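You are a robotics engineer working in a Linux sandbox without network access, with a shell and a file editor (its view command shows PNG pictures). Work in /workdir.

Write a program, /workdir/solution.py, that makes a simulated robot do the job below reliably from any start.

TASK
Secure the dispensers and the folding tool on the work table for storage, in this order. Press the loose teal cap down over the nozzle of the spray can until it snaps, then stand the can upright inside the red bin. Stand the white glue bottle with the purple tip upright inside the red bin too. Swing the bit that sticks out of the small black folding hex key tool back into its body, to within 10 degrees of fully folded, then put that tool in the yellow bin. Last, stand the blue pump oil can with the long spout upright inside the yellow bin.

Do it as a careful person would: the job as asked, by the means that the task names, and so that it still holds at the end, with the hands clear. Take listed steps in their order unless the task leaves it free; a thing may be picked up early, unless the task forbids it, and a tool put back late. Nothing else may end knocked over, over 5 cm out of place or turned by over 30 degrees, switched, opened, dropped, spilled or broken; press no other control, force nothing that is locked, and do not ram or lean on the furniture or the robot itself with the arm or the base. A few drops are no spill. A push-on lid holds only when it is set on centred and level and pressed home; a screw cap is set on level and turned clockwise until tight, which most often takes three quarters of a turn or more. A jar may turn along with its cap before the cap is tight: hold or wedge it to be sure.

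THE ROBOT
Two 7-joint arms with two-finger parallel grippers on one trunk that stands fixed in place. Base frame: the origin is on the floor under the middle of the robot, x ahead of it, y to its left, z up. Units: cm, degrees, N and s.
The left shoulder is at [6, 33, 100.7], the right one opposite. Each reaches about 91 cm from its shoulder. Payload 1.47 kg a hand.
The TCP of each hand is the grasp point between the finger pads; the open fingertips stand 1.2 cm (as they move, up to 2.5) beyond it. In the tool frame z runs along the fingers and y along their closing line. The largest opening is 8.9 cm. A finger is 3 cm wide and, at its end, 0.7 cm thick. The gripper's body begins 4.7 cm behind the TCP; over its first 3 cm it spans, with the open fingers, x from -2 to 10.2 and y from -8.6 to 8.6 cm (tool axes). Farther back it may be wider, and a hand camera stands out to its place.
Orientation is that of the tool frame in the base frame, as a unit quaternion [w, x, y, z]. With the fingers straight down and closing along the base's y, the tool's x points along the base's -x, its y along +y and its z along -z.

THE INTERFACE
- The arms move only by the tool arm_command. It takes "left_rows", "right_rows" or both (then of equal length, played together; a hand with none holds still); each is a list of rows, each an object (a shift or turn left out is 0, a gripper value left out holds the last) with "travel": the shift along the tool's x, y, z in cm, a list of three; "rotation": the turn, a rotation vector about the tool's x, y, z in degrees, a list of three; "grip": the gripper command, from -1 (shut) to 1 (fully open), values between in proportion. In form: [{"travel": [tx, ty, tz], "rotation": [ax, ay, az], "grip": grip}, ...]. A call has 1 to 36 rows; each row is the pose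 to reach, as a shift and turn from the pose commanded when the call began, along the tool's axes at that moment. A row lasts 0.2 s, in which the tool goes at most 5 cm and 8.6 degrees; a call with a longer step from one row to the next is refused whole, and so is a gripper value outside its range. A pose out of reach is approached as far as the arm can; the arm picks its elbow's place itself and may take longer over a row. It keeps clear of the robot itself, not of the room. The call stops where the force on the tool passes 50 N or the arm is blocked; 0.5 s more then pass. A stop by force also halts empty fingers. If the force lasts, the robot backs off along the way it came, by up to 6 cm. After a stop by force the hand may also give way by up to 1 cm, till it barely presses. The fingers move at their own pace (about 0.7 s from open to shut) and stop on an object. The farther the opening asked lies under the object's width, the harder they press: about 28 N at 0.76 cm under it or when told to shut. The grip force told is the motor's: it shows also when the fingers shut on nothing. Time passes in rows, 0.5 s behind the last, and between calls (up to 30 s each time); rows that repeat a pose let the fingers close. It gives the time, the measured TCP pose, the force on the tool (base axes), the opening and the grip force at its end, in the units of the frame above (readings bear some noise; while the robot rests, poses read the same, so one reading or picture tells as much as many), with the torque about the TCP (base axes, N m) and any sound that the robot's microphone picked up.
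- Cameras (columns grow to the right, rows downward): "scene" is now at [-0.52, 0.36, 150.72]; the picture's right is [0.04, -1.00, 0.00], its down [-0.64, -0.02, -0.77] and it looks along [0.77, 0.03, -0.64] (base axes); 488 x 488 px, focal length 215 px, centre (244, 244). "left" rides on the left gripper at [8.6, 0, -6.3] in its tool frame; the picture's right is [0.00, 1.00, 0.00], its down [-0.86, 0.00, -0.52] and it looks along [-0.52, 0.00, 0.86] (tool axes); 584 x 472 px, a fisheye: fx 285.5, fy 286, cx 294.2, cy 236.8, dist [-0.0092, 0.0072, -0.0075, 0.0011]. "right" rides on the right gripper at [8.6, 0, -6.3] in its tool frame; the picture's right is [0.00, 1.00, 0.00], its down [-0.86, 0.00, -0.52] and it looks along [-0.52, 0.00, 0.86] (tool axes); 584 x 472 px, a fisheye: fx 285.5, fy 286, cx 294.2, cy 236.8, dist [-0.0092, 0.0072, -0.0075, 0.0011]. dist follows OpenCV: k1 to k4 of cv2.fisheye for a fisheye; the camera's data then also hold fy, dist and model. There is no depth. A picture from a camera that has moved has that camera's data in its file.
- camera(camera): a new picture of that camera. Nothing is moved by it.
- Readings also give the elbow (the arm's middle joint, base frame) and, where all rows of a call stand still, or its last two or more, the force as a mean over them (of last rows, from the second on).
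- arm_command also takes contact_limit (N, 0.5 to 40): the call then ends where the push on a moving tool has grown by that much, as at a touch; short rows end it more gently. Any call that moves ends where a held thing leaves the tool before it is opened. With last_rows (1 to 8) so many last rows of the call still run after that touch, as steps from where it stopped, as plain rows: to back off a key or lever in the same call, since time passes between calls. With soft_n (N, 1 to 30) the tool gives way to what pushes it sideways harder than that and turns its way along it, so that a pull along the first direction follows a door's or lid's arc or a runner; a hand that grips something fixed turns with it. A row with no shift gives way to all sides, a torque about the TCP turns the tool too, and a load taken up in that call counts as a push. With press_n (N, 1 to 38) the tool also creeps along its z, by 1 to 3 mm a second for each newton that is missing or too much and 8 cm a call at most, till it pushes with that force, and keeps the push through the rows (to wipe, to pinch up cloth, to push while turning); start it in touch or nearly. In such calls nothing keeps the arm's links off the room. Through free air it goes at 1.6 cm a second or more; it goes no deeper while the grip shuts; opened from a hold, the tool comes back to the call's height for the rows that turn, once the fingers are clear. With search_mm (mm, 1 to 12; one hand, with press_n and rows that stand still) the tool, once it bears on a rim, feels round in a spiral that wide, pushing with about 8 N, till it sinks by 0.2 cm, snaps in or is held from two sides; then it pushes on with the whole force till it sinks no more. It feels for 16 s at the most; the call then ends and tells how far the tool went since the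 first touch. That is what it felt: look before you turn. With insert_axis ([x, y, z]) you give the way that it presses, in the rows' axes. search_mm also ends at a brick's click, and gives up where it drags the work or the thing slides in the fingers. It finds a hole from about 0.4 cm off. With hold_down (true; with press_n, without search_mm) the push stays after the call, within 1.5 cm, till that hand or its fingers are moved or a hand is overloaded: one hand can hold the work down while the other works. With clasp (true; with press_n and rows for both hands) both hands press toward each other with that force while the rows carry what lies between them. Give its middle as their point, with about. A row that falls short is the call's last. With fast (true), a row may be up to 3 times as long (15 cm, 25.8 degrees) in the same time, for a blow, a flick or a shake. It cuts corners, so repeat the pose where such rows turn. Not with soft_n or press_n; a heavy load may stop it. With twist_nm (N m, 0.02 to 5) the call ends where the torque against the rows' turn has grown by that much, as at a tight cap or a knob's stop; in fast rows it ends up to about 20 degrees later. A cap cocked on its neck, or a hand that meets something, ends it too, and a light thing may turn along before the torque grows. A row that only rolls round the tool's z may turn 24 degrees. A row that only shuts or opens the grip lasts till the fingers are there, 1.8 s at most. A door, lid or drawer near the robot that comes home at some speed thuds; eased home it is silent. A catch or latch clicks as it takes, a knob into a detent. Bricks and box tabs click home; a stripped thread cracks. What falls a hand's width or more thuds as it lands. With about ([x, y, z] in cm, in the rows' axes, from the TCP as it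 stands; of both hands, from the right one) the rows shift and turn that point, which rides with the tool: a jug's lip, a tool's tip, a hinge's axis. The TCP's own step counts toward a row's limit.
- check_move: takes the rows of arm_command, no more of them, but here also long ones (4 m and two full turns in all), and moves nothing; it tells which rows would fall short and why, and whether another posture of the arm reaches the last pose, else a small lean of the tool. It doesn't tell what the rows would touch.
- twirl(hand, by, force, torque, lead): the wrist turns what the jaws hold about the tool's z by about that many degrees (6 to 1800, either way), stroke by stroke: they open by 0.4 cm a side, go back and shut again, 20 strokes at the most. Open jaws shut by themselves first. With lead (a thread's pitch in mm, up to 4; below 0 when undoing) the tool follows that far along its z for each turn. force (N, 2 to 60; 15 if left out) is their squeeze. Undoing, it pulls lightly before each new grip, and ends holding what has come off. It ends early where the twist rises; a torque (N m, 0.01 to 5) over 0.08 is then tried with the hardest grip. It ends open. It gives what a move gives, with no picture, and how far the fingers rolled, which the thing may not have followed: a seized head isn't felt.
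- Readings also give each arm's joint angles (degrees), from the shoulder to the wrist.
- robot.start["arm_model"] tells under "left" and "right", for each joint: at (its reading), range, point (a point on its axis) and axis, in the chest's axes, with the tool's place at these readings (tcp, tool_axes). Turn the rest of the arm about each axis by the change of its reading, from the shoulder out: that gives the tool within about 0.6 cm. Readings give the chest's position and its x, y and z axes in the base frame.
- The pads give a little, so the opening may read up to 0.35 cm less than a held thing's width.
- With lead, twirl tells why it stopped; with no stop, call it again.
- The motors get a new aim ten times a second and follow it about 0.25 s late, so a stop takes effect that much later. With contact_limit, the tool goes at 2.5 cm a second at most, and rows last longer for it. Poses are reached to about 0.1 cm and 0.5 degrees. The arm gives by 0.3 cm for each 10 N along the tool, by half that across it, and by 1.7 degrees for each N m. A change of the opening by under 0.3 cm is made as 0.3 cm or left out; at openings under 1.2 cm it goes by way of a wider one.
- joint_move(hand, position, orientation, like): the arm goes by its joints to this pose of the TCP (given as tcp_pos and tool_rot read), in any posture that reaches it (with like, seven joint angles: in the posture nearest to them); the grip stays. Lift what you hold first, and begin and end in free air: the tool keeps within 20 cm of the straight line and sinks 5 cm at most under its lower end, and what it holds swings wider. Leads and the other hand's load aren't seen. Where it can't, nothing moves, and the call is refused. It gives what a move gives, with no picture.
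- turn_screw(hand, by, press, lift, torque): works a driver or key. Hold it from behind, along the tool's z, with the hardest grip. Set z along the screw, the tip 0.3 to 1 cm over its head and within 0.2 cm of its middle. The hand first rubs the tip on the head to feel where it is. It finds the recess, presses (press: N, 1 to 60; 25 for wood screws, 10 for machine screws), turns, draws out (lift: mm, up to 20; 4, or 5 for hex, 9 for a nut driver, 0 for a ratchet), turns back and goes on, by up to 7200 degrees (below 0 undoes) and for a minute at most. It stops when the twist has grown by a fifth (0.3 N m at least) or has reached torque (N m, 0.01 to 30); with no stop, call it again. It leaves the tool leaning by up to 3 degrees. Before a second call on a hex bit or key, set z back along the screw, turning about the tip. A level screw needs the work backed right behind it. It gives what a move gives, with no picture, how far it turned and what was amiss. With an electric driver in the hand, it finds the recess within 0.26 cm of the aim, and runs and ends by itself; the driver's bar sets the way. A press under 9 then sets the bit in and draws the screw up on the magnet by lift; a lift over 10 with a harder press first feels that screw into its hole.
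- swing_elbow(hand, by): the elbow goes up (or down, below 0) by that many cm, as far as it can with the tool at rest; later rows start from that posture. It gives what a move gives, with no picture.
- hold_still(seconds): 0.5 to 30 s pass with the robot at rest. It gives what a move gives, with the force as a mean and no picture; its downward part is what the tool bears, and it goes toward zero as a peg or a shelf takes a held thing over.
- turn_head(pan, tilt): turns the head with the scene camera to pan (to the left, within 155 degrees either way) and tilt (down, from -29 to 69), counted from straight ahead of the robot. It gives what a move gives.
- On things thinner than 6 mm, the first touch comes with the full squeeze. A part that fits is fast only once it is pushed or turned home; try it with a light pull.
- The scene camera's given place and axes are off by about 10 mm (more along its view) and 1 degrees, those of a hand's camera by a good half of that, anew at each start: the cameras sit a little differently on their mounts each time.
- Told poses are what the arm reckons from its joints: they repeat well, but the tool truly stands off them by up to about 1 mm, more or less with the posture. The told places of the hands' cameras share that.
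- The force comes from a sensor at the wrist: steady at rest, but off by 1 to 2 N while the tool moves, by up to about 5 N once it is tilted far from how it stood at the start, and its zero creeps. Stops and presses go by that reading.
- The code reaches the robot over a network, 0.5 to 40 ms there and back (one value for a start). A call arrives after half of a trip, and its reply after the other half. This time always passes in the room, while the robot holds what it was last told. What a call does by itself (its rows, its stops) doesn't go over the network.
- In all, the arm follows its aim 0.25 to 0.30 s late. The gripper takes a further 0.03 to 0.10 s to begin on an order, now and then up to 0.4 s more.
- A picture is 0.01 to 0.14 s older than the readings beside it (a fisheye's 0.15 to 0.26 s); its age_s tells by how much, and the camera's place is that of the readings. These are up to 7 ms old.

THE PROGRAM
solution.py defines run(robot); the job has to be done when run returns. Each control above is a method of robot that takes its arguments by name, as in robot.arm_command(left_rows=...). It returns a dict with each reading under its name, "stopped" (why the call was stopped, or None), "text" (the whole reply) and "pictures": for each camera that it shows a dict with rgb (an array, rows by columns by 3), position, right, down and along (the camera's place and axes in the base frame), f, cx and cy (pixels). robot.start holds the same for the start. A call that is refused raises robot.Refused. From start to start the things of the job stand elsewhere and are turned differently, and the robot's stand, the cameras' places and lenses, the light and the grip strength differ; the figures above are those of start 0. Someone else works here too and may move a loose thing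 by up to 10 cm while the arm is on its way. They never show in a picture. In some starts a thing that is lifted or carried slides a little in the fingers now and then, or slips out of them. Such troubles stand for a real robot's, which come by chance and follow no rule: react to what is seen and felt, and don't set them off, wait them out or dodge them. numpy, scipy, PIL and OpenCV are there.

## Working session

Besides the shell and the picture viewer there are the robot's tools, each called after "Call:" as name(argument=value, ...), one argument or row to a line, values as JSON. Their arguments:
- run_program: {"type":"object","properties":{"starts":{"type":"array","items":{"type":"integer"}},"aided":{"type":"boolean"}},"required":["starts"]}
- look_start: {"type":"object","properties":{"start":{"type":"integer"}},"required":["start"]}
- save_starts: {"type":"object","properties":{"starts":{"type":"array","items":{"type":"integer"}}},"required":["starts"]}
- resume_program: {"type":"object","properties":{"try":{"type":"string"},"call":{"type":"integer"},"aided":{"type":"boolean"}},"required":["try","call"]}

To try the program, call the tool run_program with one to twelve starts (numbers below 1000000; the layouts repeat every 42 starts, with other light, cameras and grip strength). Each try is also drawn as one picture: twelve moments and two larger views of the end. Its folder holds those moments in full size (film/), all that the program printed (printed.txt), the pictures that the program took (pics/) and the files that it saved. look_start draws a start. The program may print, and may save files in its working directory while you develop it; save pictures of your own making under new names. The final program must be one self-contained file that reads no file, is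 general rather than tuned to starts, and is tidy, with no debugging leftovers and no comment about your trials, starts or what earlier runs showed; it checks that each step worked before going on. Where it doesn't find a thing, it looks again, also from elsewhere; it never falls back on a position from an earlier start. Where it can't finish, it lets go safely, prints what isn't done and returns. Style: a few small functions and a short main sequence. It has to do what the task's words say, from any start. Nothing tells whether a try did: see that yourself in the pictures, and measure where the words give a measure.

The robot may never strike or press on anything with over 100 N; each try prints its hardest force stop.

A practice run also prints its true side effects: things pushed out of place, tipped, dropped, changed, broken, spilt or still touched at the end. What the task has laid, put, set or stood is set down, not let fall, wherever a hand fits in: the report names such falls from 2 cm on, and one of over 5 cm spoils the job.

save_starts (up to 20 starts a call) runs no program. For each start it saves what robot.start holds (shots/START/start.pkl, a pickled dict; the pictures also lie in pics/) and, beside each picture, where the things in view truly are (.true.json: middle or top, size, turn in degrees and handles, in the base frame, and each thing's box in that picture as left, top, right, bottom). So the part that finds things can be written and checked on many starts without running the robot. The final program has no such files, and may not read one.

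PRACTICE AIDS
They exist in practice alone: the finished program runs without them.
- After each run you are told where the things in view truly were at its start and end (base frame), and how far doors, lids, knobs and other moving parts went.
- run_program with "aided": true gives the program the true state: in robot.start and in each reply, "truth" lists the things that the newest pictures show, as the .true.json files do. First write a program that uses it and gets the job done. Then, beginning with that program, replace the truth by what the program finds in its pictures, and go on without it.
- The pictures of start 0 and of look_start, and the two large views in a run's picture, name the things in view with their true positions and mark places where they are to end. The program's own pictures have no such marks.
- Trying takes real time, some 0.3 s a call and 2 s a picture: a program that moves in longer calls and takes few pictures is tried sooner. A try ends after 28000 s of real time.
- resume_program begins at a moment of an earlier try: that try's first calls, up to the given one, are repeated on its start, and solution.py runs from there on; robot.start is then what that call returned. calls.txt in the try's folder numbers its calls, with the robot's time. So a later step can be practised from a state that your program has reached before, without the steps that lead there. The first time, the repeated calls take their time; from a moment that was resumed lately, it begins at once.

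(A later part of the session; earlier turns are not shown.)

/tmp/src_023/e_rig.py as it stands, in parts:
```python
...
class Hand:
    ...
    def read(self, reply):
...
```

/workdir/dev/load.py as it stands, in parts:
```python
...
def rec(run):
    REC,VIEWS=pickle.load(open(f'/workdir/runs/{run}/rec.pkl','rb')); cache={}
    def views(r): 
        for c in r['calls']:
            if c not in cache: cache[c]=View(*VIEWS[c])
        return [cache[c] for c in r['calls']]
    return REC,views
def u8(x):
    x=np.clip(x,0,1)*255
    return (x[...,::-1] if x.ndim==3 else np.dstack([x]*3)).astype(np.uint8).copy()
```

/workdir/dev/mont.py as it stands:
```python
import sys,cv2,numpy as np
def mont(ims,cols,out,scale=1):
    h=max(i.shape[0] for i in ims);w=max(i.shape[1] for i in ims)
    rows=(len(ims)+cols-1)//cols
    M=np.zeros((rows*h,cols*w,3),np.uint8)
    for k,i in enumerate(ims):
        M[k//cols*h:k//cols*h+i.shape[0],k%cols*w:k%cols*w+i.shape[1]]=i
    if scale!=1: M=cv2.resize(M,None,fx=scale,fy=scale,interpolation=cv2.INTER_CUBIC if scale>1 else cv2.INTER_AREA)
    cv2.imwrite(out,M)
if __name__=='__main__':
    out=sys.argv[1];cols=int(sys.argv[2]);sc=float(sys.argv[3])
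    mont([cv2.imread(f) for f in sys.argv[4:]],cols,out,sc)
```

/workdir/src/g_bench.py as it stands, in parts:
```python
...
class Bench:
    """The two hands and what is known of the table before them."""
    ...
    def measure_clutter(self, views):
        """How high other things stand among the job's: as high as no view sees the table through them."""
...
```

```bash
cd /workdir; tail -12 runs/026_start14/log.txt | cut -c1-220; echo; grep -v 'see .* n10' runs/026_start22/log.txt | cut -c1-200 | head -60
```

```text
[193 293s]   !! refused joint_move it found no way there; nothing moved
[194 300s]   !! text left hand out of reach, approached as far as the arm can: row 29 (row 29: the arm is stretched; short by 0.3 cm and 7.0 degrees)
[195 300s]   !! refused arm_command row 1 steps farther than a row can; nothing moved
[195 300s] fold raised Refused('row 1 steps farther than a row can; nothing moved')
[195 300s]   way tool rows 9 high 4 top 22 x 18/18/17 m 20
[196 302s]   hold tool l w 4.09 F [ 0.  -0.3 -1.6] z 2.82
[196 302s] carry l [67.32 12.65 77.2 ] w 4.09 F [ 0.  -0.3 -1.6] q [18 47  0 80  0 52 78] (0s)
[197 305s]   hold tool l w 4.09 F [ 0.4 -0.3 -0.9] z 0.0
[197 305s]   let_go tool w 4.09 z -0.01 at [67.33 12.62]
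[199 309s] set_down True l [67.23 12.49 98.64] w 5.12 F [0.  0.1 0.4] q [19 38  0 60  0 82 78] (0s)
[199 309s] put_aside  (0s)
[200 311s] real 582

[43 49s] height 71.62 area [ 49. 104. -71.  70.] free 312 [array([ 1.04, -0.25,  0.32, -0.43,  0.13, -0.26]), array([-0.02, -0.31,  0.55,  0.03,  0.41,  0.69])]
[50 61s]   see can n2 q 0.58 [60.32  5.7  71.62]  moved 0.1 err [ 0.02 -0.  ] ttilt 0
[56 67s]   see cap n2 q 0.81 [56.94 23.02 71.62]  moved 0.1 err [-0.06  0.02] ttilt 0
[56 67s] plan cap home=True left grasp [0] gap 3.0 (0s)
[61 76s]   see cap n1 q 0.31 [56.64 23.08 71.62]  moved 0.3 err [-0.36  0.08] ttilt 0
[62 78s] grab raised Lost('the cap is not where it was seen')
[62 78s] pick raised Lost('the cap is not where it was seen')
[68 85s]   see can n2 q 0.66 [60.31  5.72 71.62]  moved 0.0 err [0.01 0.02] ttilt 0
[74 90s]   see cap n2 q 0.83 [56.97 23.02 71.62]  moved 0.0 err [-0.03  0.02] ttilt 0
[74 90s] plan cap home=True left grasp [0] gap 3.0 (0s)
[79 98s]   see cap n1 q 0.31 [56.61 23.1  71.62]  moved 0.4 err [-0.39  0.1 ] ttilt 0
[80 100s] grab raised Lost('the cap is not where it was seen')
[80 100s] pick raised Lost('the cap is not where it was seen')
[86 107s]   see can n2 q 0.66 [60.31  5.74 71.62]  moved 0.0 err [0.01 0.04] ttilt 0
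[92 112s]   see cap n2 q 0.88 [56.97 23.02 71.62]  moved 0.0 err [-0.03  0.02] ttilt 0
[92 112s] plan cap home=True left grasp [0] gap 3.0 (0s)
[97 120s]   see cap n1 q 0.32 [56.63 23.07 71.62]  moved 0.3 err [-0.37  0.07] ttilt 0
[98 122s] grab raised Lost('the cap is not where it was seen')
[98 122s] pick raised Lost('the cap is not where it was seen')
[104 130s]   see can n2 q 0.62 [60.32  5.71 71.62]  moved 0.0 err [0.02 0.01] ttilt 0
[110 136s]   see cap n2 q 0.82 [56.96 23.03 71.62]  moved 0.0 err [-0.04  0.03] ttilt 0
[110 136s] plan cap home=True left grasp [0] gap 3.0 (0s)
[115 145s]   see cap n1 q 0.31 [56.61 23.07 71.62]  moved 0.3 err [-0.39  0.07] ttilt 0
[116 147s] grab raised Lost('the cap is not where it was seen')
[116 147s] pick raised Lost('the cap is not where it was seen')
[122 154s]   see can n2 q 0.63 [60.3   5.7  71.62]  moved 0.0 err [-0. -0.] ttilt 0
[128 159s]   see cap n2 q 0.83 [56.97 23.   71.62]  moved 0.0 err [-0.03 -0.  ] ttilt 0
[128 159s] plan cap home=True left grasp [0] gap 3.0 (0s)
[133 167s]   see cap n1 q 0.33 [56.61 23.07 71.62]  moved 0.4 err [-0.39  0.07] ttilt 0
[134 169s] grab raised Lost('the cap is not where it was seen')
[134 169s] pick raised Lost('the cap is not where it was seen')
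[140 176s]   see can n2 q 0.61 [60.3   5.73 71.62]  moved 0.0 err [0.   0.03] ttilt 0
[146 181s]   see cap n2 q 0.89 [56.95 23.04 71.62]  moved 0.0 err [-0.05  0.04] ttilt 0
[146 181s] plan cap home=True left grasp [0] gap 3.0 (0s)
[151 189s]   see cap n1 q 0.32 [56.63 23.07 71.62]  moved 0.3 err [-0.37  0.07] ttilt 0
[152 191s] grab raised Lost('the cap is not where it was seen')
[152 191s] pick raised Lost('the cap is not where it was seen')
[158 199s]   see can n2 q 0.59 [60.32  5.72 71.62]  moved 0.0 err [0.02 0.02] ttilt 0
[164 205s]   see cap n2 q 0.90 [56.97 23.04 71.62]  moved 0.0 err [-0.03  0.04] ttilt 0
[164 205s] plan cap home=True left grasp [0] gap 3.0 (0s)
[169 214s]   see cap n1 q 0.31 [56.61 23.09 71.62]  moved 0.4 err [-0.39  0.09] ttilt 0
[170 216s] grab raised Lost('the cap is not where it was seen')
[170 216s] pick raised Lost('the cap is not where it was seen')
[176 222s]   see can n2 q 0.66 [60.29  5.73 71.62]  moved 0.0 err [-0.01  0.03] ttilt 0
[182 228s]   see cap n2 q 0.88 [56.99 23.04 71.62]  moved 0.0 err [-0.01  0.04] ttilt 0
[182 228s] plan cap home=True left grasp [0] gap 3.0 (0s)
[187 236s]   see cap n1 q 0.30 [56.6  23.09 71.62]  moved 0.4 err [-0.4   0.09] ttilt 0
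[188 238s] grab raised Lost('the cap is not where it was seen')
[188 238s] pick raised Lost('the cap is not where it was seen')
[189 242s] real 413
```

```bash
cd /workdir; grep -v 'see .* n1\|hold\|carry' runs/026_start18/log.txt | cut -c1-200; echo; grep -v 'see .* n1' runs/026_start21/log.txt | cut -c1-200 | tail -42
```

```text
[43 46s] height 71.59 area [ 35.  90. -66.  70.] free 334 [array([-0.05, -0.21,  0.13, -0.26,  0.28, -0.45]), array([-0.62,  0.18,  1.35, -0.17, -0.68,  0.38])]
[50 57s]   see can n2 q 0.81 [52.7  23.99 71.59]  moved 0.1 err [-0.   -0.01] ttilt 0
[56 62s]   see cap n2 q 0.79 [42.03 28.   71.59]  moved 0.0 err [0.03 0.  ] ttilt 0
[56 62s]   see fallen cap n2 q 0.80 lean 14 ttilt 0 err [-0.3   0.17 -0.06]
[56 62s] plan cap home=True left grasp [0] gap 2.0 (0s)
[63 76s] grab l [42.05 28.04 74.41] w 5.91 F [-0.4 -0.4  0.6] q [   9    9   -1  151    0   19 -162] (0s)
[64 77s] pick l [42.02 27.97 77.05] w 5.91 F [-0.3 -0.2 -0.3] q [   9    4   -1  151    0   25 -162] (0s)
[66 78s]   way cap rows 9 high 9 top 20 x 7/18/18 m 10
[69 82s]   see can n2 q 0.65 [53.   24.08 71.59]  moved 0.3 err [0.3  0.08] ttilt 0
[69 82s]   way cap rows 3 high 3 top 19 x 18/18/18 m 23
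[71 86s]   let_go cap w 6.47 z 13.08 at [52.69 24.03]
[73 88s] set_down True l [52.62 24.   98.62] w 7.53 F [ 0.  -0.5  0.3] q [   9    0    2  114    0   66 -149] (0s)
[73 88s] put_home True (0s)
[79 95s]   see can n2 q 0.69 [52.69 24.02 71.59]  moved 0.0 err [-0.01  0.02] ttilt 0
[86 107s]   !! arm_command stopped in row 25 (left hand): the force on the tool changed snap
[87 108s] press_cap True (0s)
[93 115s]   see red bin n2 q 0.89 [45.17 -1.65 71.59] face 0.50/0.00 yaw 102 tilt 0 moved 0.0 err [-0.03  0.05] 0.3 ttilt 0
[99 120s]   see capped can n2 q 0.77 [52.7  24.01 71.59]  moved 0.0 err [0.   0.01] ttilt 0
[99 120s]   see fallen capped can n2 q 0.76 lean 0 ttilt 0 err [-0.01  0.02 -0.09]
[99 120s] plan capped can home=True left grasp [0] gap 3.0 (0s)
[106 135s] grab l [52.74 24.03 85.12] w 6.61 F [-0.7 -0.2  0. ] q [  10   10    1  125    0   45 -149] (0s)
[107 136s] pick l [52.64 24.04 87.95] w 6.61 F [-0.3  0.1 -3.1] q [  10    7    1  123    0   50 -149] (0s)
[109 138s]   way capped can rows 12 high 11 top 16 x 17/17/9 m 25
[111 144s]   let_go capped can w 6.61 z 0.36 at [43.91  4.43]
[113 146s] set_down True l [ 43.86   4.39 101.01] w 7.64 F [-0.2  0.   0.1] q [  22   -1   15  110    0   70 -131] (0s)
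[113 146s] put_home True (0s)
[119 153s]   see capped can n2 q 0.68 [43.85  4.42 71.99]  moved 0.1 err [-0.05  0.02] ttilt 0
[119 153s]   see fallen capped can n2 q 0.68 lean 4 ttilt 0 err [-0.01  0.6  -0.03]
[125 161s]   see red bin n2 q 0.84 [45.18 -1.65 71.59] face 0.12/0.00 yaw 102 tilt 0 moved 0.0 err [-0.02  0.05] 0.2 ttilt 0
[132 168s]   see glue n2 q 0.68 [ 37.87 -28.04  71.59] face 0.26/0.26 yaw 30 tilt 0 moved 0.1 err [-0.03  0.16] -179.2 ttilt 0
[132 168s]   see fallen glue n2 q 0.66 lean 7 ttilt 0 err [-0.09  0.74  0.29]
[132 168s] plan glue home=True right grasp [2] gap 3.0 (1s)
[139 183s] grab r [ 37.81 -28.09  85.29] w 3.19 F [ 0.1 -1.   1. ] q [  6 -18   2 156   1  42 158] (0s)
[140 184s] pick r [ 37.9  -28.02  88.05] w 3.19 F [-0.4 -0.7 -2.8] q [  6 -22   3 154   1  48 158] (0s)
[142 185s]   way glue rows 25 high 12 top 21 x 7/29/11 m 13
[144 194s]   let_go glue w 3.16 z 0.82 at [45.54 -3.28]
[146 196s] set_down True r [ 45.47  -3.2  101.52] w 4.2 F [-0.3 -0.5 -0.1] q [ 21   4  16 105  -1  72 130] (0s)
[146 196s] put_home True (0s)
[152 203s]   see glue n2 q 0.56 [46.17 -3.82 71.99] face -0.02/-0.02 yaw -53 tilt 0 moved 0.9 err [0.17 1.38] 40.0 ttilt 13
[152 203s]   see fallen glue n2 q 0.81 lean 14 ttilt 13 err [-0.03  0.22  0.24]
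[158 211s]   see glue n4 q 0.44 [46.01 -5.25 71.99] face 0.77/0.77 yaw -91 tilt 0 moved 1.8 err [ 0.01 -0.05] 2.1 ttilt 13
[158 211s]   see fallen glue n4 q 0.83 lean 14 ttilt 13 err [-0.01  0.22  0.26]
[165 224s]   see red bin n2 q 0.83 [45.18 -1.64 71.59] face 0.12/0.00 yaw 102 tilt 0 moved 0.0 err [-0.02  0.06] 0.2 ttilt 0
[172 231s]   see glue n2 q 0.54 [46.14 -3.74 71.99] face 0.46/0.46 yaw 78 tilt 0 moved 3.3 err [0.14 1.46] 171.4 ttilt 13
[172 231s]   see fallen glue n2 q 0.83 lean 14 ttilt 13 err [0.   0.24 0.21]
[178 239s]   see glue n4 q 0.40 [45.99 -5.22 71.99] face 0.71/0.71 yaw -92 tilt 0 moved 1.8 err [-0.01 -0.02] 1.4 ttilt 13
[178 239s]   see fallen glue n4 q 0.83 lean 14 ttilt 13 err [-0.01  0.23  0.24]
[178 239s] plan glue home=True right grasp [0] gap 1.7 (2s)
[183 254s] grab r [46.01 -5.62 83.47] w 4.12 F [ 0.4 -0.1  0.4] q [ 28  10   3 131  26  34 -77] (0s)
[184 255s] pick r [46.05 -5.75 86.15] w 4.12 F [ 0.   0.  -2.8] q [ 27   7   2 130  24  38 -76] (0s)
[186 256s]   way glue rows 9 high 9 top 21 x 11/11/11 m 31
[189 260s]   see red bin n2 q 0.62 [45.2  -1.25 71.59] face 0.00/0.00 yaw 102 tilt 0 moved 0.4 err [-0.    0.45] 0.2 ttilt 0
[189 260s]   way glue rows 8 high 7 top 21 x 10/11/11 m 32
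[191 266s]   let_go glue w 4.12 z 0.61 at [45.77 -4.46]
[193 268s] set_down True r [45.81 -4.57 98.52] w 5.15 F [-0.4 -0.4 -0.3] q [ 22  -2   2 121  35  59 -96] (0s)
[193 268s] put_home True (1s)
[199 274s]   see glue n2 q 0.82 [45.57 -3.26 71.99] face 0.68/0.68 yaw 102 tilt 0 moved 0.0 err [-0.03  0.14] -179.2 ttilt 0
[206 282s]   see yellow bin n2 q 0.85 [52.65 49.56 71.59] face 0.66/0.00 yaw 79 tilt 0 moved 0.1 err [0.05 0.06] 0.6 ttilt 0
[212 288s]   see tool n2 q 0.82 [59.16 11.64 71.59] face 1.03/0.00 yaw 86 tilt 0 moved 0.3 err [0.16 0.04] -1.9 ttilt 1
[212 288s] plan tool home=True left grasp [7] gap 2.1 (4s)
[219 304s] grab l [59.06 10.94 74.82] w 4.09 F [-0.3  0.4  0.2] q [  10   37    6  106   43   39 -115] (0s)
[220 305s] pick l [59.11 10.95 77.57] w 4.09 F [-0.2 -0.4 -1.7] q [   9   34    6  107   42   42 -113] (0s)
[239 355s] fold True bit 0.0 keys [0.0, 0.0, 0.0, 0.0, 0.0] depth [1.84 2.05 2.23] (2s)
[241 357s]   way tool rows 17 high 15 top 21 x 23/23/18 m 25
[244 362s]   see yellow bin n2 q 0.70 [52.71 49.52 71.59] face 0.00/0.00 yaw 78 tilt 0 moved 0.1 err [0.11 0.02] 0.4 ttilt 0
[244 362s]   way tool rows 6 high 5 top 17 x 18/18/18 m 24
[246 367s]   let_go tool w 4.09 z -0.01 at [53.44 44.42]
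[248 371s] set_down True l [53.29 44.47 98.52] w 5.15 F [ 0.  -0.2  0.2] q [ -4  -1 -18 117  22  61 -89] (0s)
[248 371s] put_home True (1s)
[254 378s]   see tool n2 q 0.84 [52.73 45.43 71.99] face 0.00/0.00 yaw 124 tilt 0 moved 0.0 err [-0.07  0.03] 0.7 ttilt 1
[260 384s]   see yellow bin n2 q 0.85 [52.64 49.58 71.59] face 0.67/0.00 yaw 79 tilt 0 moved 0.0 err [0.04 0.08] 0.7 ttilt 0
[267 392s]   see oil can n2 q 0.76 [ 61.95 -47.91  71.59] face 0.90/0.00 yaw 177 tilt 0 moved 0.1 err [0.15 0.14] -0.1 ttilt 0
[267 392s]   see fallen oil can n2 q 0.76 lean 0 ttilt 0 err [0.11 0.14 0.13]
[267 392s] plan oil can home=True NONE (1s)
[267 392s] plan oil can home=False right grasp [4] gap 3.0 (1s)
[274 407s] grab r [ 63.5  -48.01  87.04] w 0.87 F [-0.1 -1.5 -0.2] q [-16  21   0 112   6  33 -17] (0s)
[275 408s] pick r [ 63.43 -47.98  89.9 ] w 0.87 F [-0.5 -0.2 -3.8] q [-16  18   0 110   6  37 -16] (0s)
[275 408s]   way oil can rows 24 high 8 top 16 x 29/33/20 m 14
[277 416s]   let_go oil can w 0.87 z 0.35 at [56.67 14.97]
[279 419s] set_down True r [56.62 15.07 98.61] w 1.93 F [-0.3 -0.4 -0.1] q [ 45  40   4  60 -14  70  51] (0s)
[279 419s] put_aside  (0s)
[286 426s]   see yellow bin n2 q 0.86 [52.65 49.58 71.59] face 0.66/0.00 yaw 79 tilt 0 moved 0.0 err [0.05 0.08] 0.6 ttilt 0
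[292 431s]   see oil can n2 q 0.76 [56.47 14.78 71.61] face 0.89/0.00 yaw 179 tilt 1 moved 1.4 err [0.17 0.03] 0.1 ttilt 0
[292 431s]   see fallen oil can n2 q 0.75 lean 1 ttilt 0 err [0.09 0.   0.05]
[292 431s] plan oil can home=True left grasp [3] gap 3.0 (2s)
[299 447s] grab l [57.88 14.7  87.13] w 0.87 F [-0.2 -0.5  0.1] q [ 20  21   0 106   0  52  19] (0s)
[300 448s] pick l [57.87 14.74 89.91] w 0.87 F [ 0.  -0.2 -3.6] q [ 20  18   0 105   0  56  19] (0s)
[302 449s]   way oil can rows 17 high 13 top 16 x 21/21/20 m 45
[304 457s]   let_go oil can w 0.87 z 0.44 at [56.57 53.58]
[306 459s] set_down True l [ 56.42  53.7  103.06] w 1.88 F [-0.1 -0.2 -0.2] q [-11  14 -13  90   3  77 -66] (0s)
[306 459s] put_home True (1s)
[312 466s]   see oil can n2 q 0.60 [55.37 54.68 71.99] face 0.91/0.34 yaw 139 tilt 1 moved 0.0 err [-0.08  0.04] 0.6 ttilt 0
[312 466s]   see fallen oil can n2 q 0.60 lean 1 ttilt 0 err [-0.05 -0.02  0.11]
[313 473s] real 870

[167 229s] plan tool home=True left grasp [5] gap 2.0 (4s)
[174 246s] grab l [69.69  8.75 74.54] w 4.1 F [-0.4  0.1  2. ] q [ 17  53   3  76   9  44 -59] (0s)
[174 246s]   hold tool l w 4.1 F [-0.4  0.1  2. ] z -0.03
[175 247s]   hold tool l w 4.1 F [ 0.2 -0.4 -1.7] z 2.72
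[175 247s] pick l [69.61  8.71 77.29] w 4.1 F [ 0.2 -0.4 -1.7] q [ 17  50   2  77   8  47 -58] (0s)
[176 250s]   !! arm_command stopped in row 6 (left hand): the held thing left the tool;  thud
[176 250s]   hold tool l w 0.0 F [ 0.3 -0.1  0.6] z 20.66
[177 251s]   let_go tool w 0.0 z 20.61 at [69.62  8.77]
[179 254s] fold raised Lost('the tool is not in the fingers')
[185 260s]   see yellow bin n2 q 0.84 [67.73 46.51 71.56] face 0.68/0.00 yaw 92 tilt 0 moved 0.1 err [0.03 0.11] -0.1 ttilt 0
[191 264s]   see tool n2 q 0.87 [71.41  9.93 71.56] face 0.66/0.00 yaw 113 tilt 0 moved 2.1 err [0.21 0.13] -0.9 ttilt 1
[191 264s] plan tool home=True left grasp [5] gap 3.0 (3s)
[198 280s] grab l [71.68  9.23 74.57] w 4.1 F [-0.1  0.3  0. ] q [ 16  57   3  70   7  47 -54] (0s)
[198 280s]   hold tool l w 4.1 F [-0.1  0.3  0. ] z 0.0
[199 281s]   hold tool l w 4.07 F [ 0.6 -0.2 -0.3] z 2.84
[199 281s] pick l [71.74  9.34 77.41] w 4.07 F [ 0.6 -0.2 -0.3] q [ 16  54   3  70   7  49 -54] (0s)
[200 283s]   !! arm_command stopped in row 1 (left hand): the held thing left the tool;  
[200 283s]   hold tool l w 0.0 F [ 0.4 -0.1  0.1] z 3.77
[201 284s]   let_go tool w 0.0 z 3.76 at [71.72  9.26]
[203 288s] fold raised Lost('the tool is not in the fingers')
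[209 294s]   see yellow bin n2 q 0.86 [67.71 46.46 71.56] face 0.68/0.00 yaw 92 tilt 0 moved 0.1 err [0.01 0.06] -0.1 ttilt 0
[215 299s]   see tool n2 q 0.87 [71.74 10.03 71.56] face 0.63/0.00 yaw 113 tilt 0 moved 0.3 err [0.24 0.03] -0.5 ttilt 1
[215 299s] plan tool home=True left grasp [5] gap 3.0 (3s)
[222 314s] grab l [71.98  9.41 74.61] w 4.1 F [0.  0.1 0.2] q [ 17  57   2  69   8  48 -56] (0s)
[222 314s]   hold tool l w 4.1 F [0.  0.1 0.2] z 0.04
[223 315s]   hold tool l w 4.1 F [ 0.1 -0.1 -1.4] z 2.76
[223 315s] pick l [72.04  9.36 77.33] w 4.1 F [ 0.1 -0.1 -1.4] q [ 17  55   2  69   8  50 -55] (0s)
[224 319s]   hold tool l w 4.1 F [ 0.2 -0.2 -1.8] z 24.02
[225 319s]   !! refused joint_move it found no way there; nothing moved
[226 324s]   hold tool l w 4.07 F [-0.2 -0.8 -1.6] z 32.93
[242 362s]   hold tool l w 4.07 F [-0.1 -0.6 -1.3] z 33.12
[243 362s]   !! refused joint_move it found no way there; nothing moved
[244 363s]   !! arm_command stopped in row 5 (left hand): the held thing left the tool;  thud
[244 363s]   hold tool l w 0.0 F [ 0.  -0.8  0. ] z 31.6
[245 364s]   let_go tool w 0.0 z 29.81 at [70.85 10.6 ]
[247 367s] fold raised Lost('the tool is not in the fingers')
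[253 373s]   see yellow bin n2 q 0.84 [67.7  46.5  71.56] face 0.68/0.00 yaw 92 tilt 0 moved 0.0 err [-0.   0.1] -0.1 ttilt 0
[259 378s]   see tool n2 q 0.42 [76.4  -3.08 71.56] face 0.02/0.01 yaw -42 tilt 0 moved 12.3 err [ 0.3  -0.18] 71.3 ttilt 90
[265 384s]   see tool n4 q 0.45 [91.04 16.54 71.56] face 0.02/0.01 yaw -137 tilt 0 moved 22.3 err [14.94 19.44] -23.9 ttilt 90
[303 425s]   see tool n2 q 0.47 [98.78 43.   71.56] face 0.03/0.01 yaw 93 tilt 0 moved 19.1 err [22.68 45.9 ] -153.8 ttilt 90
[309 430s]   see tool n4 q 0.30 [83.53 55.86 71.56] face 0.10/0.05 yaw 145 tilt 0 moved 0.9 err [ 7.43 58.76] -102.1 ttilt 90
[310 432s] real 817
```

```bash
cd /workdir; for d in runs/0{19,20,21,22,23,24,25,26}_*; do n=$(grep -c 'left the tool' $d/log.txt 2>/dev/null); [ "$n" != 0 ] && { echo "== $d picks $(grep -c '\] pick [lr]' $d/log.txt)"; grep -B3 -A2 'left the tool' $d/log.txt | grep -v 'see \|let_go' | cut -c1-110; }; done 2>/dev/null | head -120; grep -c 'joint_move it found' runs/026*/log.txt
```

```text
== runs/019_start1 picks 10
[175 258s]   hold tool l w 4.09 F [-0.1  0.8  0. ] z -0.06
[176 260s]   hold tool l w 4.09 F [ 0.2  0.3 -1.8] z 3.03
[176 260s] pick l [65.22 11.51 77.61] w 4.09 F [ 0.2  0.3 -1.8] q [ 25  44  -3  86 -10  51  98] (0s)
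[177 263s]   !! arm_command stopped in row 12 (left hand): the held thing left the tool; thud
[178 268s]   hold tool l w 0.0 F [ 0.  -0.7 -0.5] z 39.01
[180 271s] fold raised Lost('the tool is not in the fingers')
--
[330 515s] plan oil can home=True left grasp [0] gap 3.0 (4s)
[337 529s]   hold oil can l w 0.88 F [ 0.4 -0.1  0.1] z -0.02
[338 531s]   !! arm_command stopped in row 4 (left hand): the held thing left the tool;  
[338 531s]   hold oil can l w 0.0 F [ 0.3  0.  -0.1] z 3.01
[340 533s] pick raised Lost('the oil can is not in the fingers')
== runs/019_start2 picks 8
[94 122s]   hold cap l w 6.27 F [-0.3 -0.1  1. ] z 0.01
[95 123s]   hold cap l w 6.27 F [ 0.3  0.8 -0.1] z 2.96
[95 123s] pick l [56.97 23.   77.93] w 6.27 F [ 0.3  0.8 -0.1] q [ 28  40  -2  97 -40  72 140] (0s)
[96 126s]   !! arm_command stopped in row 15 (left hand): the held thing left the tool; thud
[96 126s]   hold cap l w 5.96 F [0.  0.1 0.2] z 19.61
[98 129s] carry raised Lost('the cap is not in the fingers')
== runs/019_start6 picks 11
[180 263s]   hold tool l w 4.1 F [0.1 0.2 0.1] z 0.02
[181 264s]   hold tool l w 4.1 F [ 0.  -0.2 -1.5] z 3.0
[181 264s] pick l [46.83 18.84 77.28] w 4.1 F [ 0.  -0.2 -1.5] q [ 19  14   0 137   0  30  15] (0s)
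[182 266s]   !! arm_command stopped in row 4 (left hand): the held thing left the tool;  
[183 268s]   hold tool l w 0.0 F [ 0.3 -0.5 -0.7] z 39.26
[185 271s] fold raised Lost('the tool is not in the fingers')
== runs/019_start7 picks 6
[62 78s] plan can home=False left grasp [0] gap 3.0 (0s)
[69 91s]   hold can l w 6.6 F [-0.1  0.   0.3] z 0.01
[70 93s]   !! arm_command stopped in row 3 (left hand): the held thing left the tool;  
[70 93s]   hold can l w 4.16 F [-1.9  0.7  7. ] z 3.92
[72 96s] pick raised Lost('the can is not in the fingers')
--
[196 289s] plan glue home=True right grasp [0] gap 3.0 (0s)
[203 300s]   hold glue r w 2.9 F [ 0.  -0.5  0.4] z -0.02
[204 302s]   !! arm_command stopped in row 4 (right hand): the held thing left the tool; 
[204 302s]   hold glue r w 1.25 F [-0.4 -0.2  0.7] z 3.02
[206 305s] pick raised Lost('the glue is not in the fingers')
--
[225 328s]   hold glue r w 2.9 F [ 0.3 -0.2  0.1] z 0.0
[226 329s]   hold glue r w 2.9 F [-0.2  0.  -2.5] z 2.98
[226 329s] pick r [ 60.91 -30.47  89.94] w 2.9 F [-0.2  0.  -2.5] q [  2  19   0 104   0  57 -67] (0s)
[227 333s]   !! arm_command stopped in row 14 (right hand): the held thing left the tool thud
[227 333s]   hold glue r w 0.0 F [-0.4 -0.3 -0.2] z 20.99
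[228 334s]   !! arm_command None thud, thud
== runs/020_start7 picks 3
[143 216s]   hold cap l w 6.2 F [-0.2  0.1  1.1] z 16.78
[144 217s] set_down False l [60.98  9.09 94.07] w 6.2 F [ 0.2 -0.5  0. ] q [  8  15  10 110  33  41 -75] (0s)
[144 217s] put_home False (0s)
[145 222s]   !! arm_command stopped in row 18 (left hand): the held thing left the tool; 
[145 222s]   hold cap l w 5.91 F [ 0.1  0.  -0.2] z 13.45
[146 226s]   hold cap l w 5.91 F [ 0.2 -0.2  0.5] z 6.53
== runs/021_start1 picks 6
[293 495s]   hold oil can r w 0.88 F [ 0.7 -0.4  0.1] z 0.05
[294 496s]   hold oil can r w 0.88 F [ 0.  -0.6 -4.2] z 2.92
[294 496s] pick r [ 52.45 -54.19  90.01] w 0.88 F [ 0.  -0.6 -4.2] q [ -24   12    0  114    0   54 -114] (0s)
[296 508s]   !! arm_command stopped in row 18 (right hand): the held thing left the tool thud
[296 508s]   hold oil can r w 0.0 F [0.2 0.1 0.2] z 8.89
[297 509s]   !! hold_still None thud
== runs/021_start2 picks 2
[71 87s] pick r [55.94 13.06 86.62] w 6.55 F [ 0.   0.4 -3.3] q [  41   49    3   62   -2   70 -136] (0s)
[73 97s]   hold can r w 6.55 F [ 0.2  0.3 -3.1] z 6.47
[73 97s] carry r [ 60.89 -17.98  90.19] w 6.55 F [ 0.2  0.3 -3.1] q [ 30  23 -17  98   8  60 -79] (0s)
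[74 98s]   !! arm_command stopped in row 3 (right hand): the held thing left the tool; 
[74 98s]   hold can r w 1.57 F [0.7 0.3 3.3] z 5.0
[77 103s] set_down True r [ 61.06 -18.06  98.56] w 7.59 F [-0.4  0.2 -0.1] q [ 28  20 -16  89   5  72 -78] (0s
--
[97 129s]   hold cap l w 5.96 F [-0.4  0.   0.6] z 0.06
[98 130s]   hold cap l w 5.96 F [-0.1  0.4  0. ] z 2.98
[98 130s] pick l [56.91 23.09 77.65] w 5.96 F [-0.1  0.4  0. ] q [ 30  33  -4 112 -54  57 136] (0s)
[99 135s]   !! arm_command stopped in row 22 (left hand): the held thing left the tool; thud
[99 135s]   hold cap l w 0.0 F [-0.3  0.6 -0.5] z 19.65
[100 136s]   !! hold_still None thud
== runs/021_start7 picks 3
[141 206s]   hold capped can l w 6.6 F [ 0.2 -0.7 -0.2] z -0.06
[142 207s]   hold capped can l w 6.6 F [ 0.1 -0.6 -2.7] z 3.01
[142 207s] pick l [61.15  9.02 88.79] w 6.6 F [ 0.1 -0.6 -2.7] q [ 29  27  -1  96 -17  55  87] (0s)
[143 209s]   !! arm_command stopped in row 6 (left hand): the held thing left the tool;  pop, thud
[143 209s]   hold capped can l w 0.0 F [ 0.  -0.8 -0.3] z 11.24
[144 210s]   !! hold_still None thud
== runs/022_start1 picks 13
[175 237s] pick l [65.32 11.77 77.3 ] w 4.09 F [ 0.2  0.5 -1.7] q [ 24  44  -2  86 -11  50  94] (0s)
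[176 241s]   hold tool l w 4.09 F [ 0.   0.2 -1.5] z 24.06
[177 241s]   !! refused joint_move it found no way there; nothing moved
[178 248s]   !! arm_command stopped in row 35 (left hand): the held thing left the tool; thud
[178 248s]   hold tool l w 0.77 F [-0.3 -1.   0.2] z 33.05
== runs/022_start16 picks 4
[64 83s] carry l [52.06 18.14 76.98] w 5.82 F [-0.3  0.1 -0.4] q [  17   21    1  125   -2   34 -151] (0s)
[66 84s]   way cap rows 10 high 10 top 19 x 7/17/14 m 20
[67 86s]   !! arm_command stopped in row 7 (left hand): the held thing left the tool;  thud
[67 86s]   hold cap l w 0.0 F [-0.3 -0.1 -0.2] z 18.86
--
[165 220s] carry r [ 53.35 -31.56  89.88] w 2.88 F [-0.3  0.5 -3.2] q [  2   3   4 126 -13  48  79] (0s)
[167 222s]   way glue rows 18 high 17 top 30 x 8/16/13 m 24
[168 223s]   !! arm_command stopped in row 4 (right hand): the held thing left the tool; 
[168 223s]   hold glue r w 0.0 F [-0.3  1.  -0.6] z 15.33
== runs/022_start2 picks 8
[203 287s]   hold tool l w 4.12 F [ 0.4 -0.4  1.5] z 0.06
[204 288s]   hold tool l w 4.12 F [ 0.2 -0.4 -2. ] z 2.72
[204 288s] pick l [68.32 20.38 77.26] w 4.12 F [ 0.2 -0.4 -2. ] q [  7  42   3  92  10  41 -63] (0s)
[205 291s]   !! arm_command stopped in row 5 (left hand): the held thing left the tool;  
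[205 291s]   hold tool l w 0.0 F [ 0.  -0.3 -0.6] z 16.95
== runs/023_start5 picks 7
[57 74s]   hold glue r w 4.13 F [ 1.  -0.3 -2.6] z 2.69
[57 74s] pick r [ 60.5  -28.98  84.86] w 4.13 F [ 1.  -0.3 -2.6] q [  2  15   6 125 -54  28  91] (0s)
[57 74s]   way glue rows 13 high 8 top 16 x 14/15/10 m 19
[58 76s]   !! arm_command stopped in row 5 (right hand): the held thing left the tool; 
--
[198 250s] plan tool home=True left grasp [4] gap 1.1 (2s)
[205 264s]   hold tool l w 4.13 F [ 0.2 -0.1  0. ] z -0.07
[206 266s]   !! arm_command stopped in row 3 (left hand): the held thing left the tool;  
[206 266s]   hold tool l w 0.0 F [ 0.2  0.1 -0.2] z 2.71
== runs/023_start8 picks 4
[82 114s]   hold oil can r w 0.89 F [ 0.8  0.  -3.6] z 2.75
[82 114s] pick r [ 64.06 -57.64  90.91] w 0.89 F [ 0.8  0.  -3.6] q [-12  34  -1  82 -32  67 104] (0s)
[82 114s]   way oil can rows 23 high 14 top 16 x 10/21/18 m 29
[83 116s]   !! arm_command stopped in row 4 (right hand): the held thing left the tool; 
[84 116s]   !! arm_command None thud
== runs/025_start5 picks 4
runs/026_start0/log.txt:2
runs/026_start14/log.txt:2
runs/026_start17/log.txt:2
runs/026_start18/log.txt:0
runs/026_start19/log.txt:2
runs/026_start20/log.txt:0
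runs/026_start21/log.txt:2
runs/026_start22/log.txt:0
runs/026_start23/log.txt:2
runs/026_start24/log.txt:2
```

View /workdir/runs/026_start18/film.png

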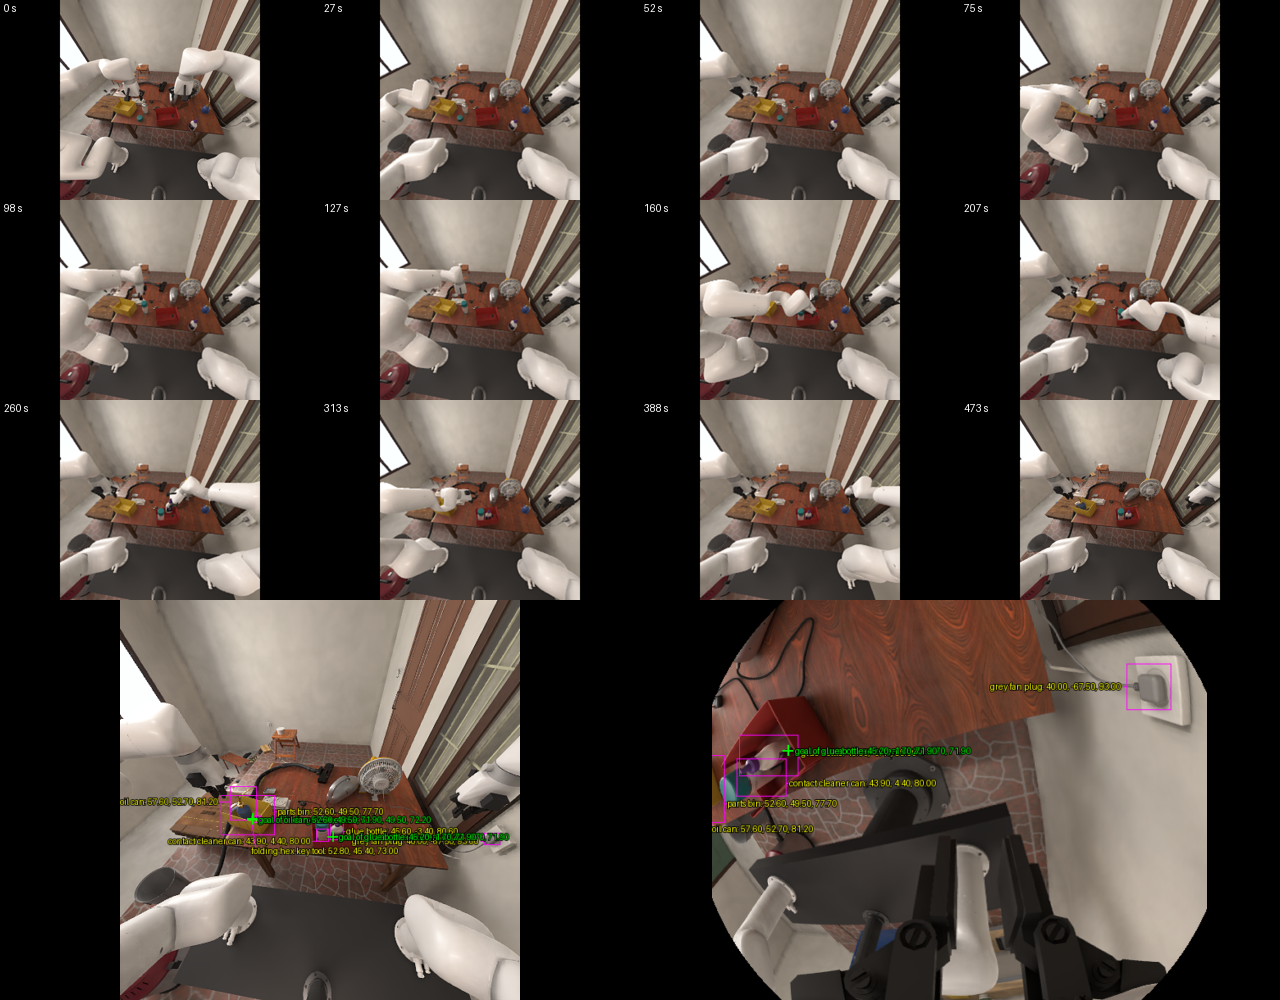

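```bash
cd /workdir; cat dev/t_map.py; cat dev/load.py; cat dev/show.py; python - <<'EOF'
import json,glob,numpy as np
for s in (18,17,19,10,6):
    T={}
    for f in glob.glob(f'/workdir/shots/{s}/**/*.true.json',recursive=True):
        d=json.load(open(f)); d=d if isinstance(d,list) else d.get('things',d)
        for t in d:
            if 'centre' in t and 'size' in t: T[t['name']]=(t['centre'],t['size'],t.get('yaw'))
    print(s,{k:v for k,v in T.items() if 'vac' in k or 'fan' in k})
EOF
```

```text
exec(open('/workdir/dev/load.py').read())
class R: start=pickle.load(open('/workdir/shots/1/start.pkl','rb'))
ims=[]
for run in sys.argv[1:]:
    REC,views=rec(run); r=REC[0]; V=views(r); b=Bench(R); b.height=r['height']; b.area=r['area']; b.things={r['name']:r['pose'] for r in REC[:7]}
    b.clutter=b.measure_clutter(V)
    ims.append(cv2.resize(cv2.applyColorMap(((b.skyline(None)-b.height)/30*255).clip(0,255).astype(np.uint8),cv2.COLORMAP_JET)[::-1,::-1][5:85],None,fx=2.3,fy=2.3,interpolation=cv2.INTER_NEAREST))
mont(ims,3,'/tmp/m.png')
exec(open('/workdir/dev/x.py').read())
from mont import mont
def survey(s):
    S,AT=pickle.load(open(f'/workdir/runs/009_start{s}/S.pkl','rb')); T=truthpose(AT)
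    V=[]
    for h in ('left','right'):
        vs=[View(x,np.zeros(6),8.9) for x in S if x['hand']==h]
        calibrate(vs); V+=vs
    return V,T
def rectify(v,P,xr,zr,res=.05):
    x,z=np.meshgrid(np.arange(*xr,res),np.arange(*zr,res)[::-1])
    pts=place(P,np.dstack([x,0*x,z]))
    im=(sample(v.rgb,v.project(pts))[...,::-1]*255).astype(np.uint8).copy()
    for k in range(int(xr[0]),int(xr[1])+1):
        if k%2==0: cv2.line(im,(int((k-xr[0])/res),0),(int((k-xr[0])/res),6 if k else 20),(255,255,255))
    for k in range(int(zr[0]),int(zr[1])+1):
        if k%2==0: cv2.line(im,(0,int((zr[1]-k)/res)),(6 if k else 20,int((zr[1]-k)/res)),(255,255,255))
    return im
def rec(run):
    REC,VIEWS=pickle.load(open(f'/workdir/runs/{run}/rec.pkl','rb')); cache={}
    def views(r): 
        for c in r['calls']:
            if c not in cache: cache[c]=View(*VIEWS[c])
        return [cache[c] for c in r['calls']]
    return REC,views
def u8(x):
    x=np.clip(x,0,1)*255
    return (x[...,::-1] if x.ndim==3 else np.dstack([x]*3)).astype(np.uint8).copy()
# show.py scale  run:index-or-call ...   : crops with the true (green) and the found (magenta) outline
exec(open('/workdir/dev/load.py').read())
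ims=[]
for a in sys.argv[1:]:
    run,call=a.split(':'); REC,views=rec(run)
    for r in [r for r in REC if r['calls'][-1]==int(call)]:
        for v in views(r)[:2]:
            T=r['true'] if r['true'] is not None else r['pose']; n=r['name']; zc={'tool':1,'cap':2}.get(n,8); c=v.project(place(T,[[0,0,zc]]))[0]
            h=int(285/np.linalg.norm(v.origin-place(T,[[0,0,zc]])[0])*(20 if 'bin' in n else 13 if n=='oil can' else 9)); k=400/(2*h)
            M=np.array([[k,0,200-k*c[0]],[0,k,200-k*c[1]]])
            im=cv2.warpAffine(u8(v.rgb*(.6+.4*v.seen[...,None])*1.3),M,(400,400),flags=cv2.INTER_CUBIC)
            mk=cv2.warpAffine(u8(v.masks[OUTLINES[n][0][0]]*.6+.2*v.seen),M,(400,400))
            for P,col in ((T,(0,255,0)),(r['pose'],(255,0,255))):
              for _,pts in OUTLINES[n]:
                for p in v.project(place(P,contour(v,P,pts)))[::2]:
                    for i in (im,mk): cv2.circle(i,tuple(int(a) for a in M@[*p,1]),1,col,-1)
            ims+=[im,mk]
mont(ims[:12],4,'/tmp/m.png')
18 {}
17 {'silver hand vacuum': ([68.4, -9.3, 79.7], [12.5, 16.4, 21.5], 85.0), 'black hand vacuum plug': ([59.5, 20.0, 73.4], [3.6, 3.8, 3.9], -25.0)}
19 {}
10 {}
6 {'black hand vacuum plug': ([64.5, 25.0, 73.4], [3.6, 3.8, 3.9], -25.0)}
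```

```bash
cd /workdir; cat > /tmp/t.py <<'EOF'
exec(open('/workdir/dev/load.py').read())
class R: start=pickle.load(open('/workdir/shots/1/start.pkl','rb'))
REC,views=rec('026_start18'); r=REC[0]; V=views(r); b=Bench(R); b.height=r['height']; b.area=r['area']; b.things={r['name']:r['pose'] for r in REC[:7]}
b.clutter=b.measure_clutter(V); print(b.area)
np.set_printoptions(linewidth=250)
print('   ',np.arange(20,-50,-3))
for x in range(90,54,-2): print(x,b.clutter[x-10,np.arange(20,-50,-3)+90])
ims=[cv2.resize(u8(v.rgb*1.3),(500,404)) for v in (V[1],V[5],V[6],V[7])]
REC,views=rec('026_start22')
for r in REC:
    if r['calls']==[61]:
        v=views(r)[0]; ims+=[cv2.resize(u8(v.rgb*1.3),(500,404)),cv2.resize(u8(v.masks['teal']*.6+.3*v.seen),(500,404))]
mont(ims,2,'/tmp/m.png')
EOF
python /tmp/t.py
```

```text
(np.float64(35.0), np.float64(90.0), np.float64(-66.0), 70)
    [ 20  17  14  11   8   5   2  -1  -4  -7 -10 -13 -16 -19 -22 -25 -28 -31 -34 -37 -40 -43 -46 -49]
90 [ 0  0  0  0  0  0  0  0 11 13 13 13 11 24 29 29 29 29 29 29 29  2  0  0]
88 [ 0  0  0  0  0  0  0  0 12 14 14 14 11 29 29 29 29 29 29 29 29  3  0  0]
86 [ 0  0  0  0  0  0  0  0 13 16 16 14  1 29 29 29 29 29 29 29 29  3  0  0]
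84 [ 0  0  0  0  0  0  0  0 14 16 16 15  0 17 29 29 29 29 29 11  4  0  0  0]
82 [ 0  0  0  0  0  0  0  0 15 17 17 15  0  0  0  0  5  5  2  0  0  0  0  0]
80 [ 0  0  0  0  0  0  0  0 15 18 18 15  0  0  0  0  5  5  0  0  0  0  0  0]
78 [ 0  0  0  0  0  0  0  0 15 18 18 15  0  0  0  0  2  2  0  0  0  0  0  0]
76 [ 0  0  0  0  0  0  0  0 14 18 18  0  0  0  0  0  0  0  0  0  0  0  0  0]
74 [ 0  0  0  0  0  0  0  0 14 16 16  0  0  0  0  0  0  0  0  0  0  0  0  0]
72 [ 2  0  0  0  0  0  0  0 13 13  0  0  0  0  0  0  0  0  0  0  0  0  0  0]
70 [2 0 0 0 0 0 0 0 0 0 0 0 0 0 0 0 0 0 0 0 0 0 0 0]
68 [2 0 0 0 0 0 0 0 0 0 0 0 0 0 0 0 0 0 0 0 0 0 0 0]
66 [0 0 0 0 0 0 0 0 0 0 0 0 0 0 0 0 0 0 0 0 0 0 0 0]
64 [0 0 0 0 0 0 0 0 0 0 0 0 0 0 0 0 0 0 0 0 0 0 0 0]
62 [0 0 0 0 0 0 0 0 0 0 0 0 0 0 0 0 0 0 0 0 0 0 0 0]
60 [0 0 0 0 0 0 0 0 0 0 0 0 0 0 0 0 0 0 0 0 0 0 0 0]
58 [0 0 0 0 0 0 0 0 0 0 0 0 0 0 0 0 0 0 0 0 0 0 0 0]
56 [0 0 0 0 0 0 0 0 0 0 0 0 0 0 0 0 0 0 0 0 0 0 0 0]
```

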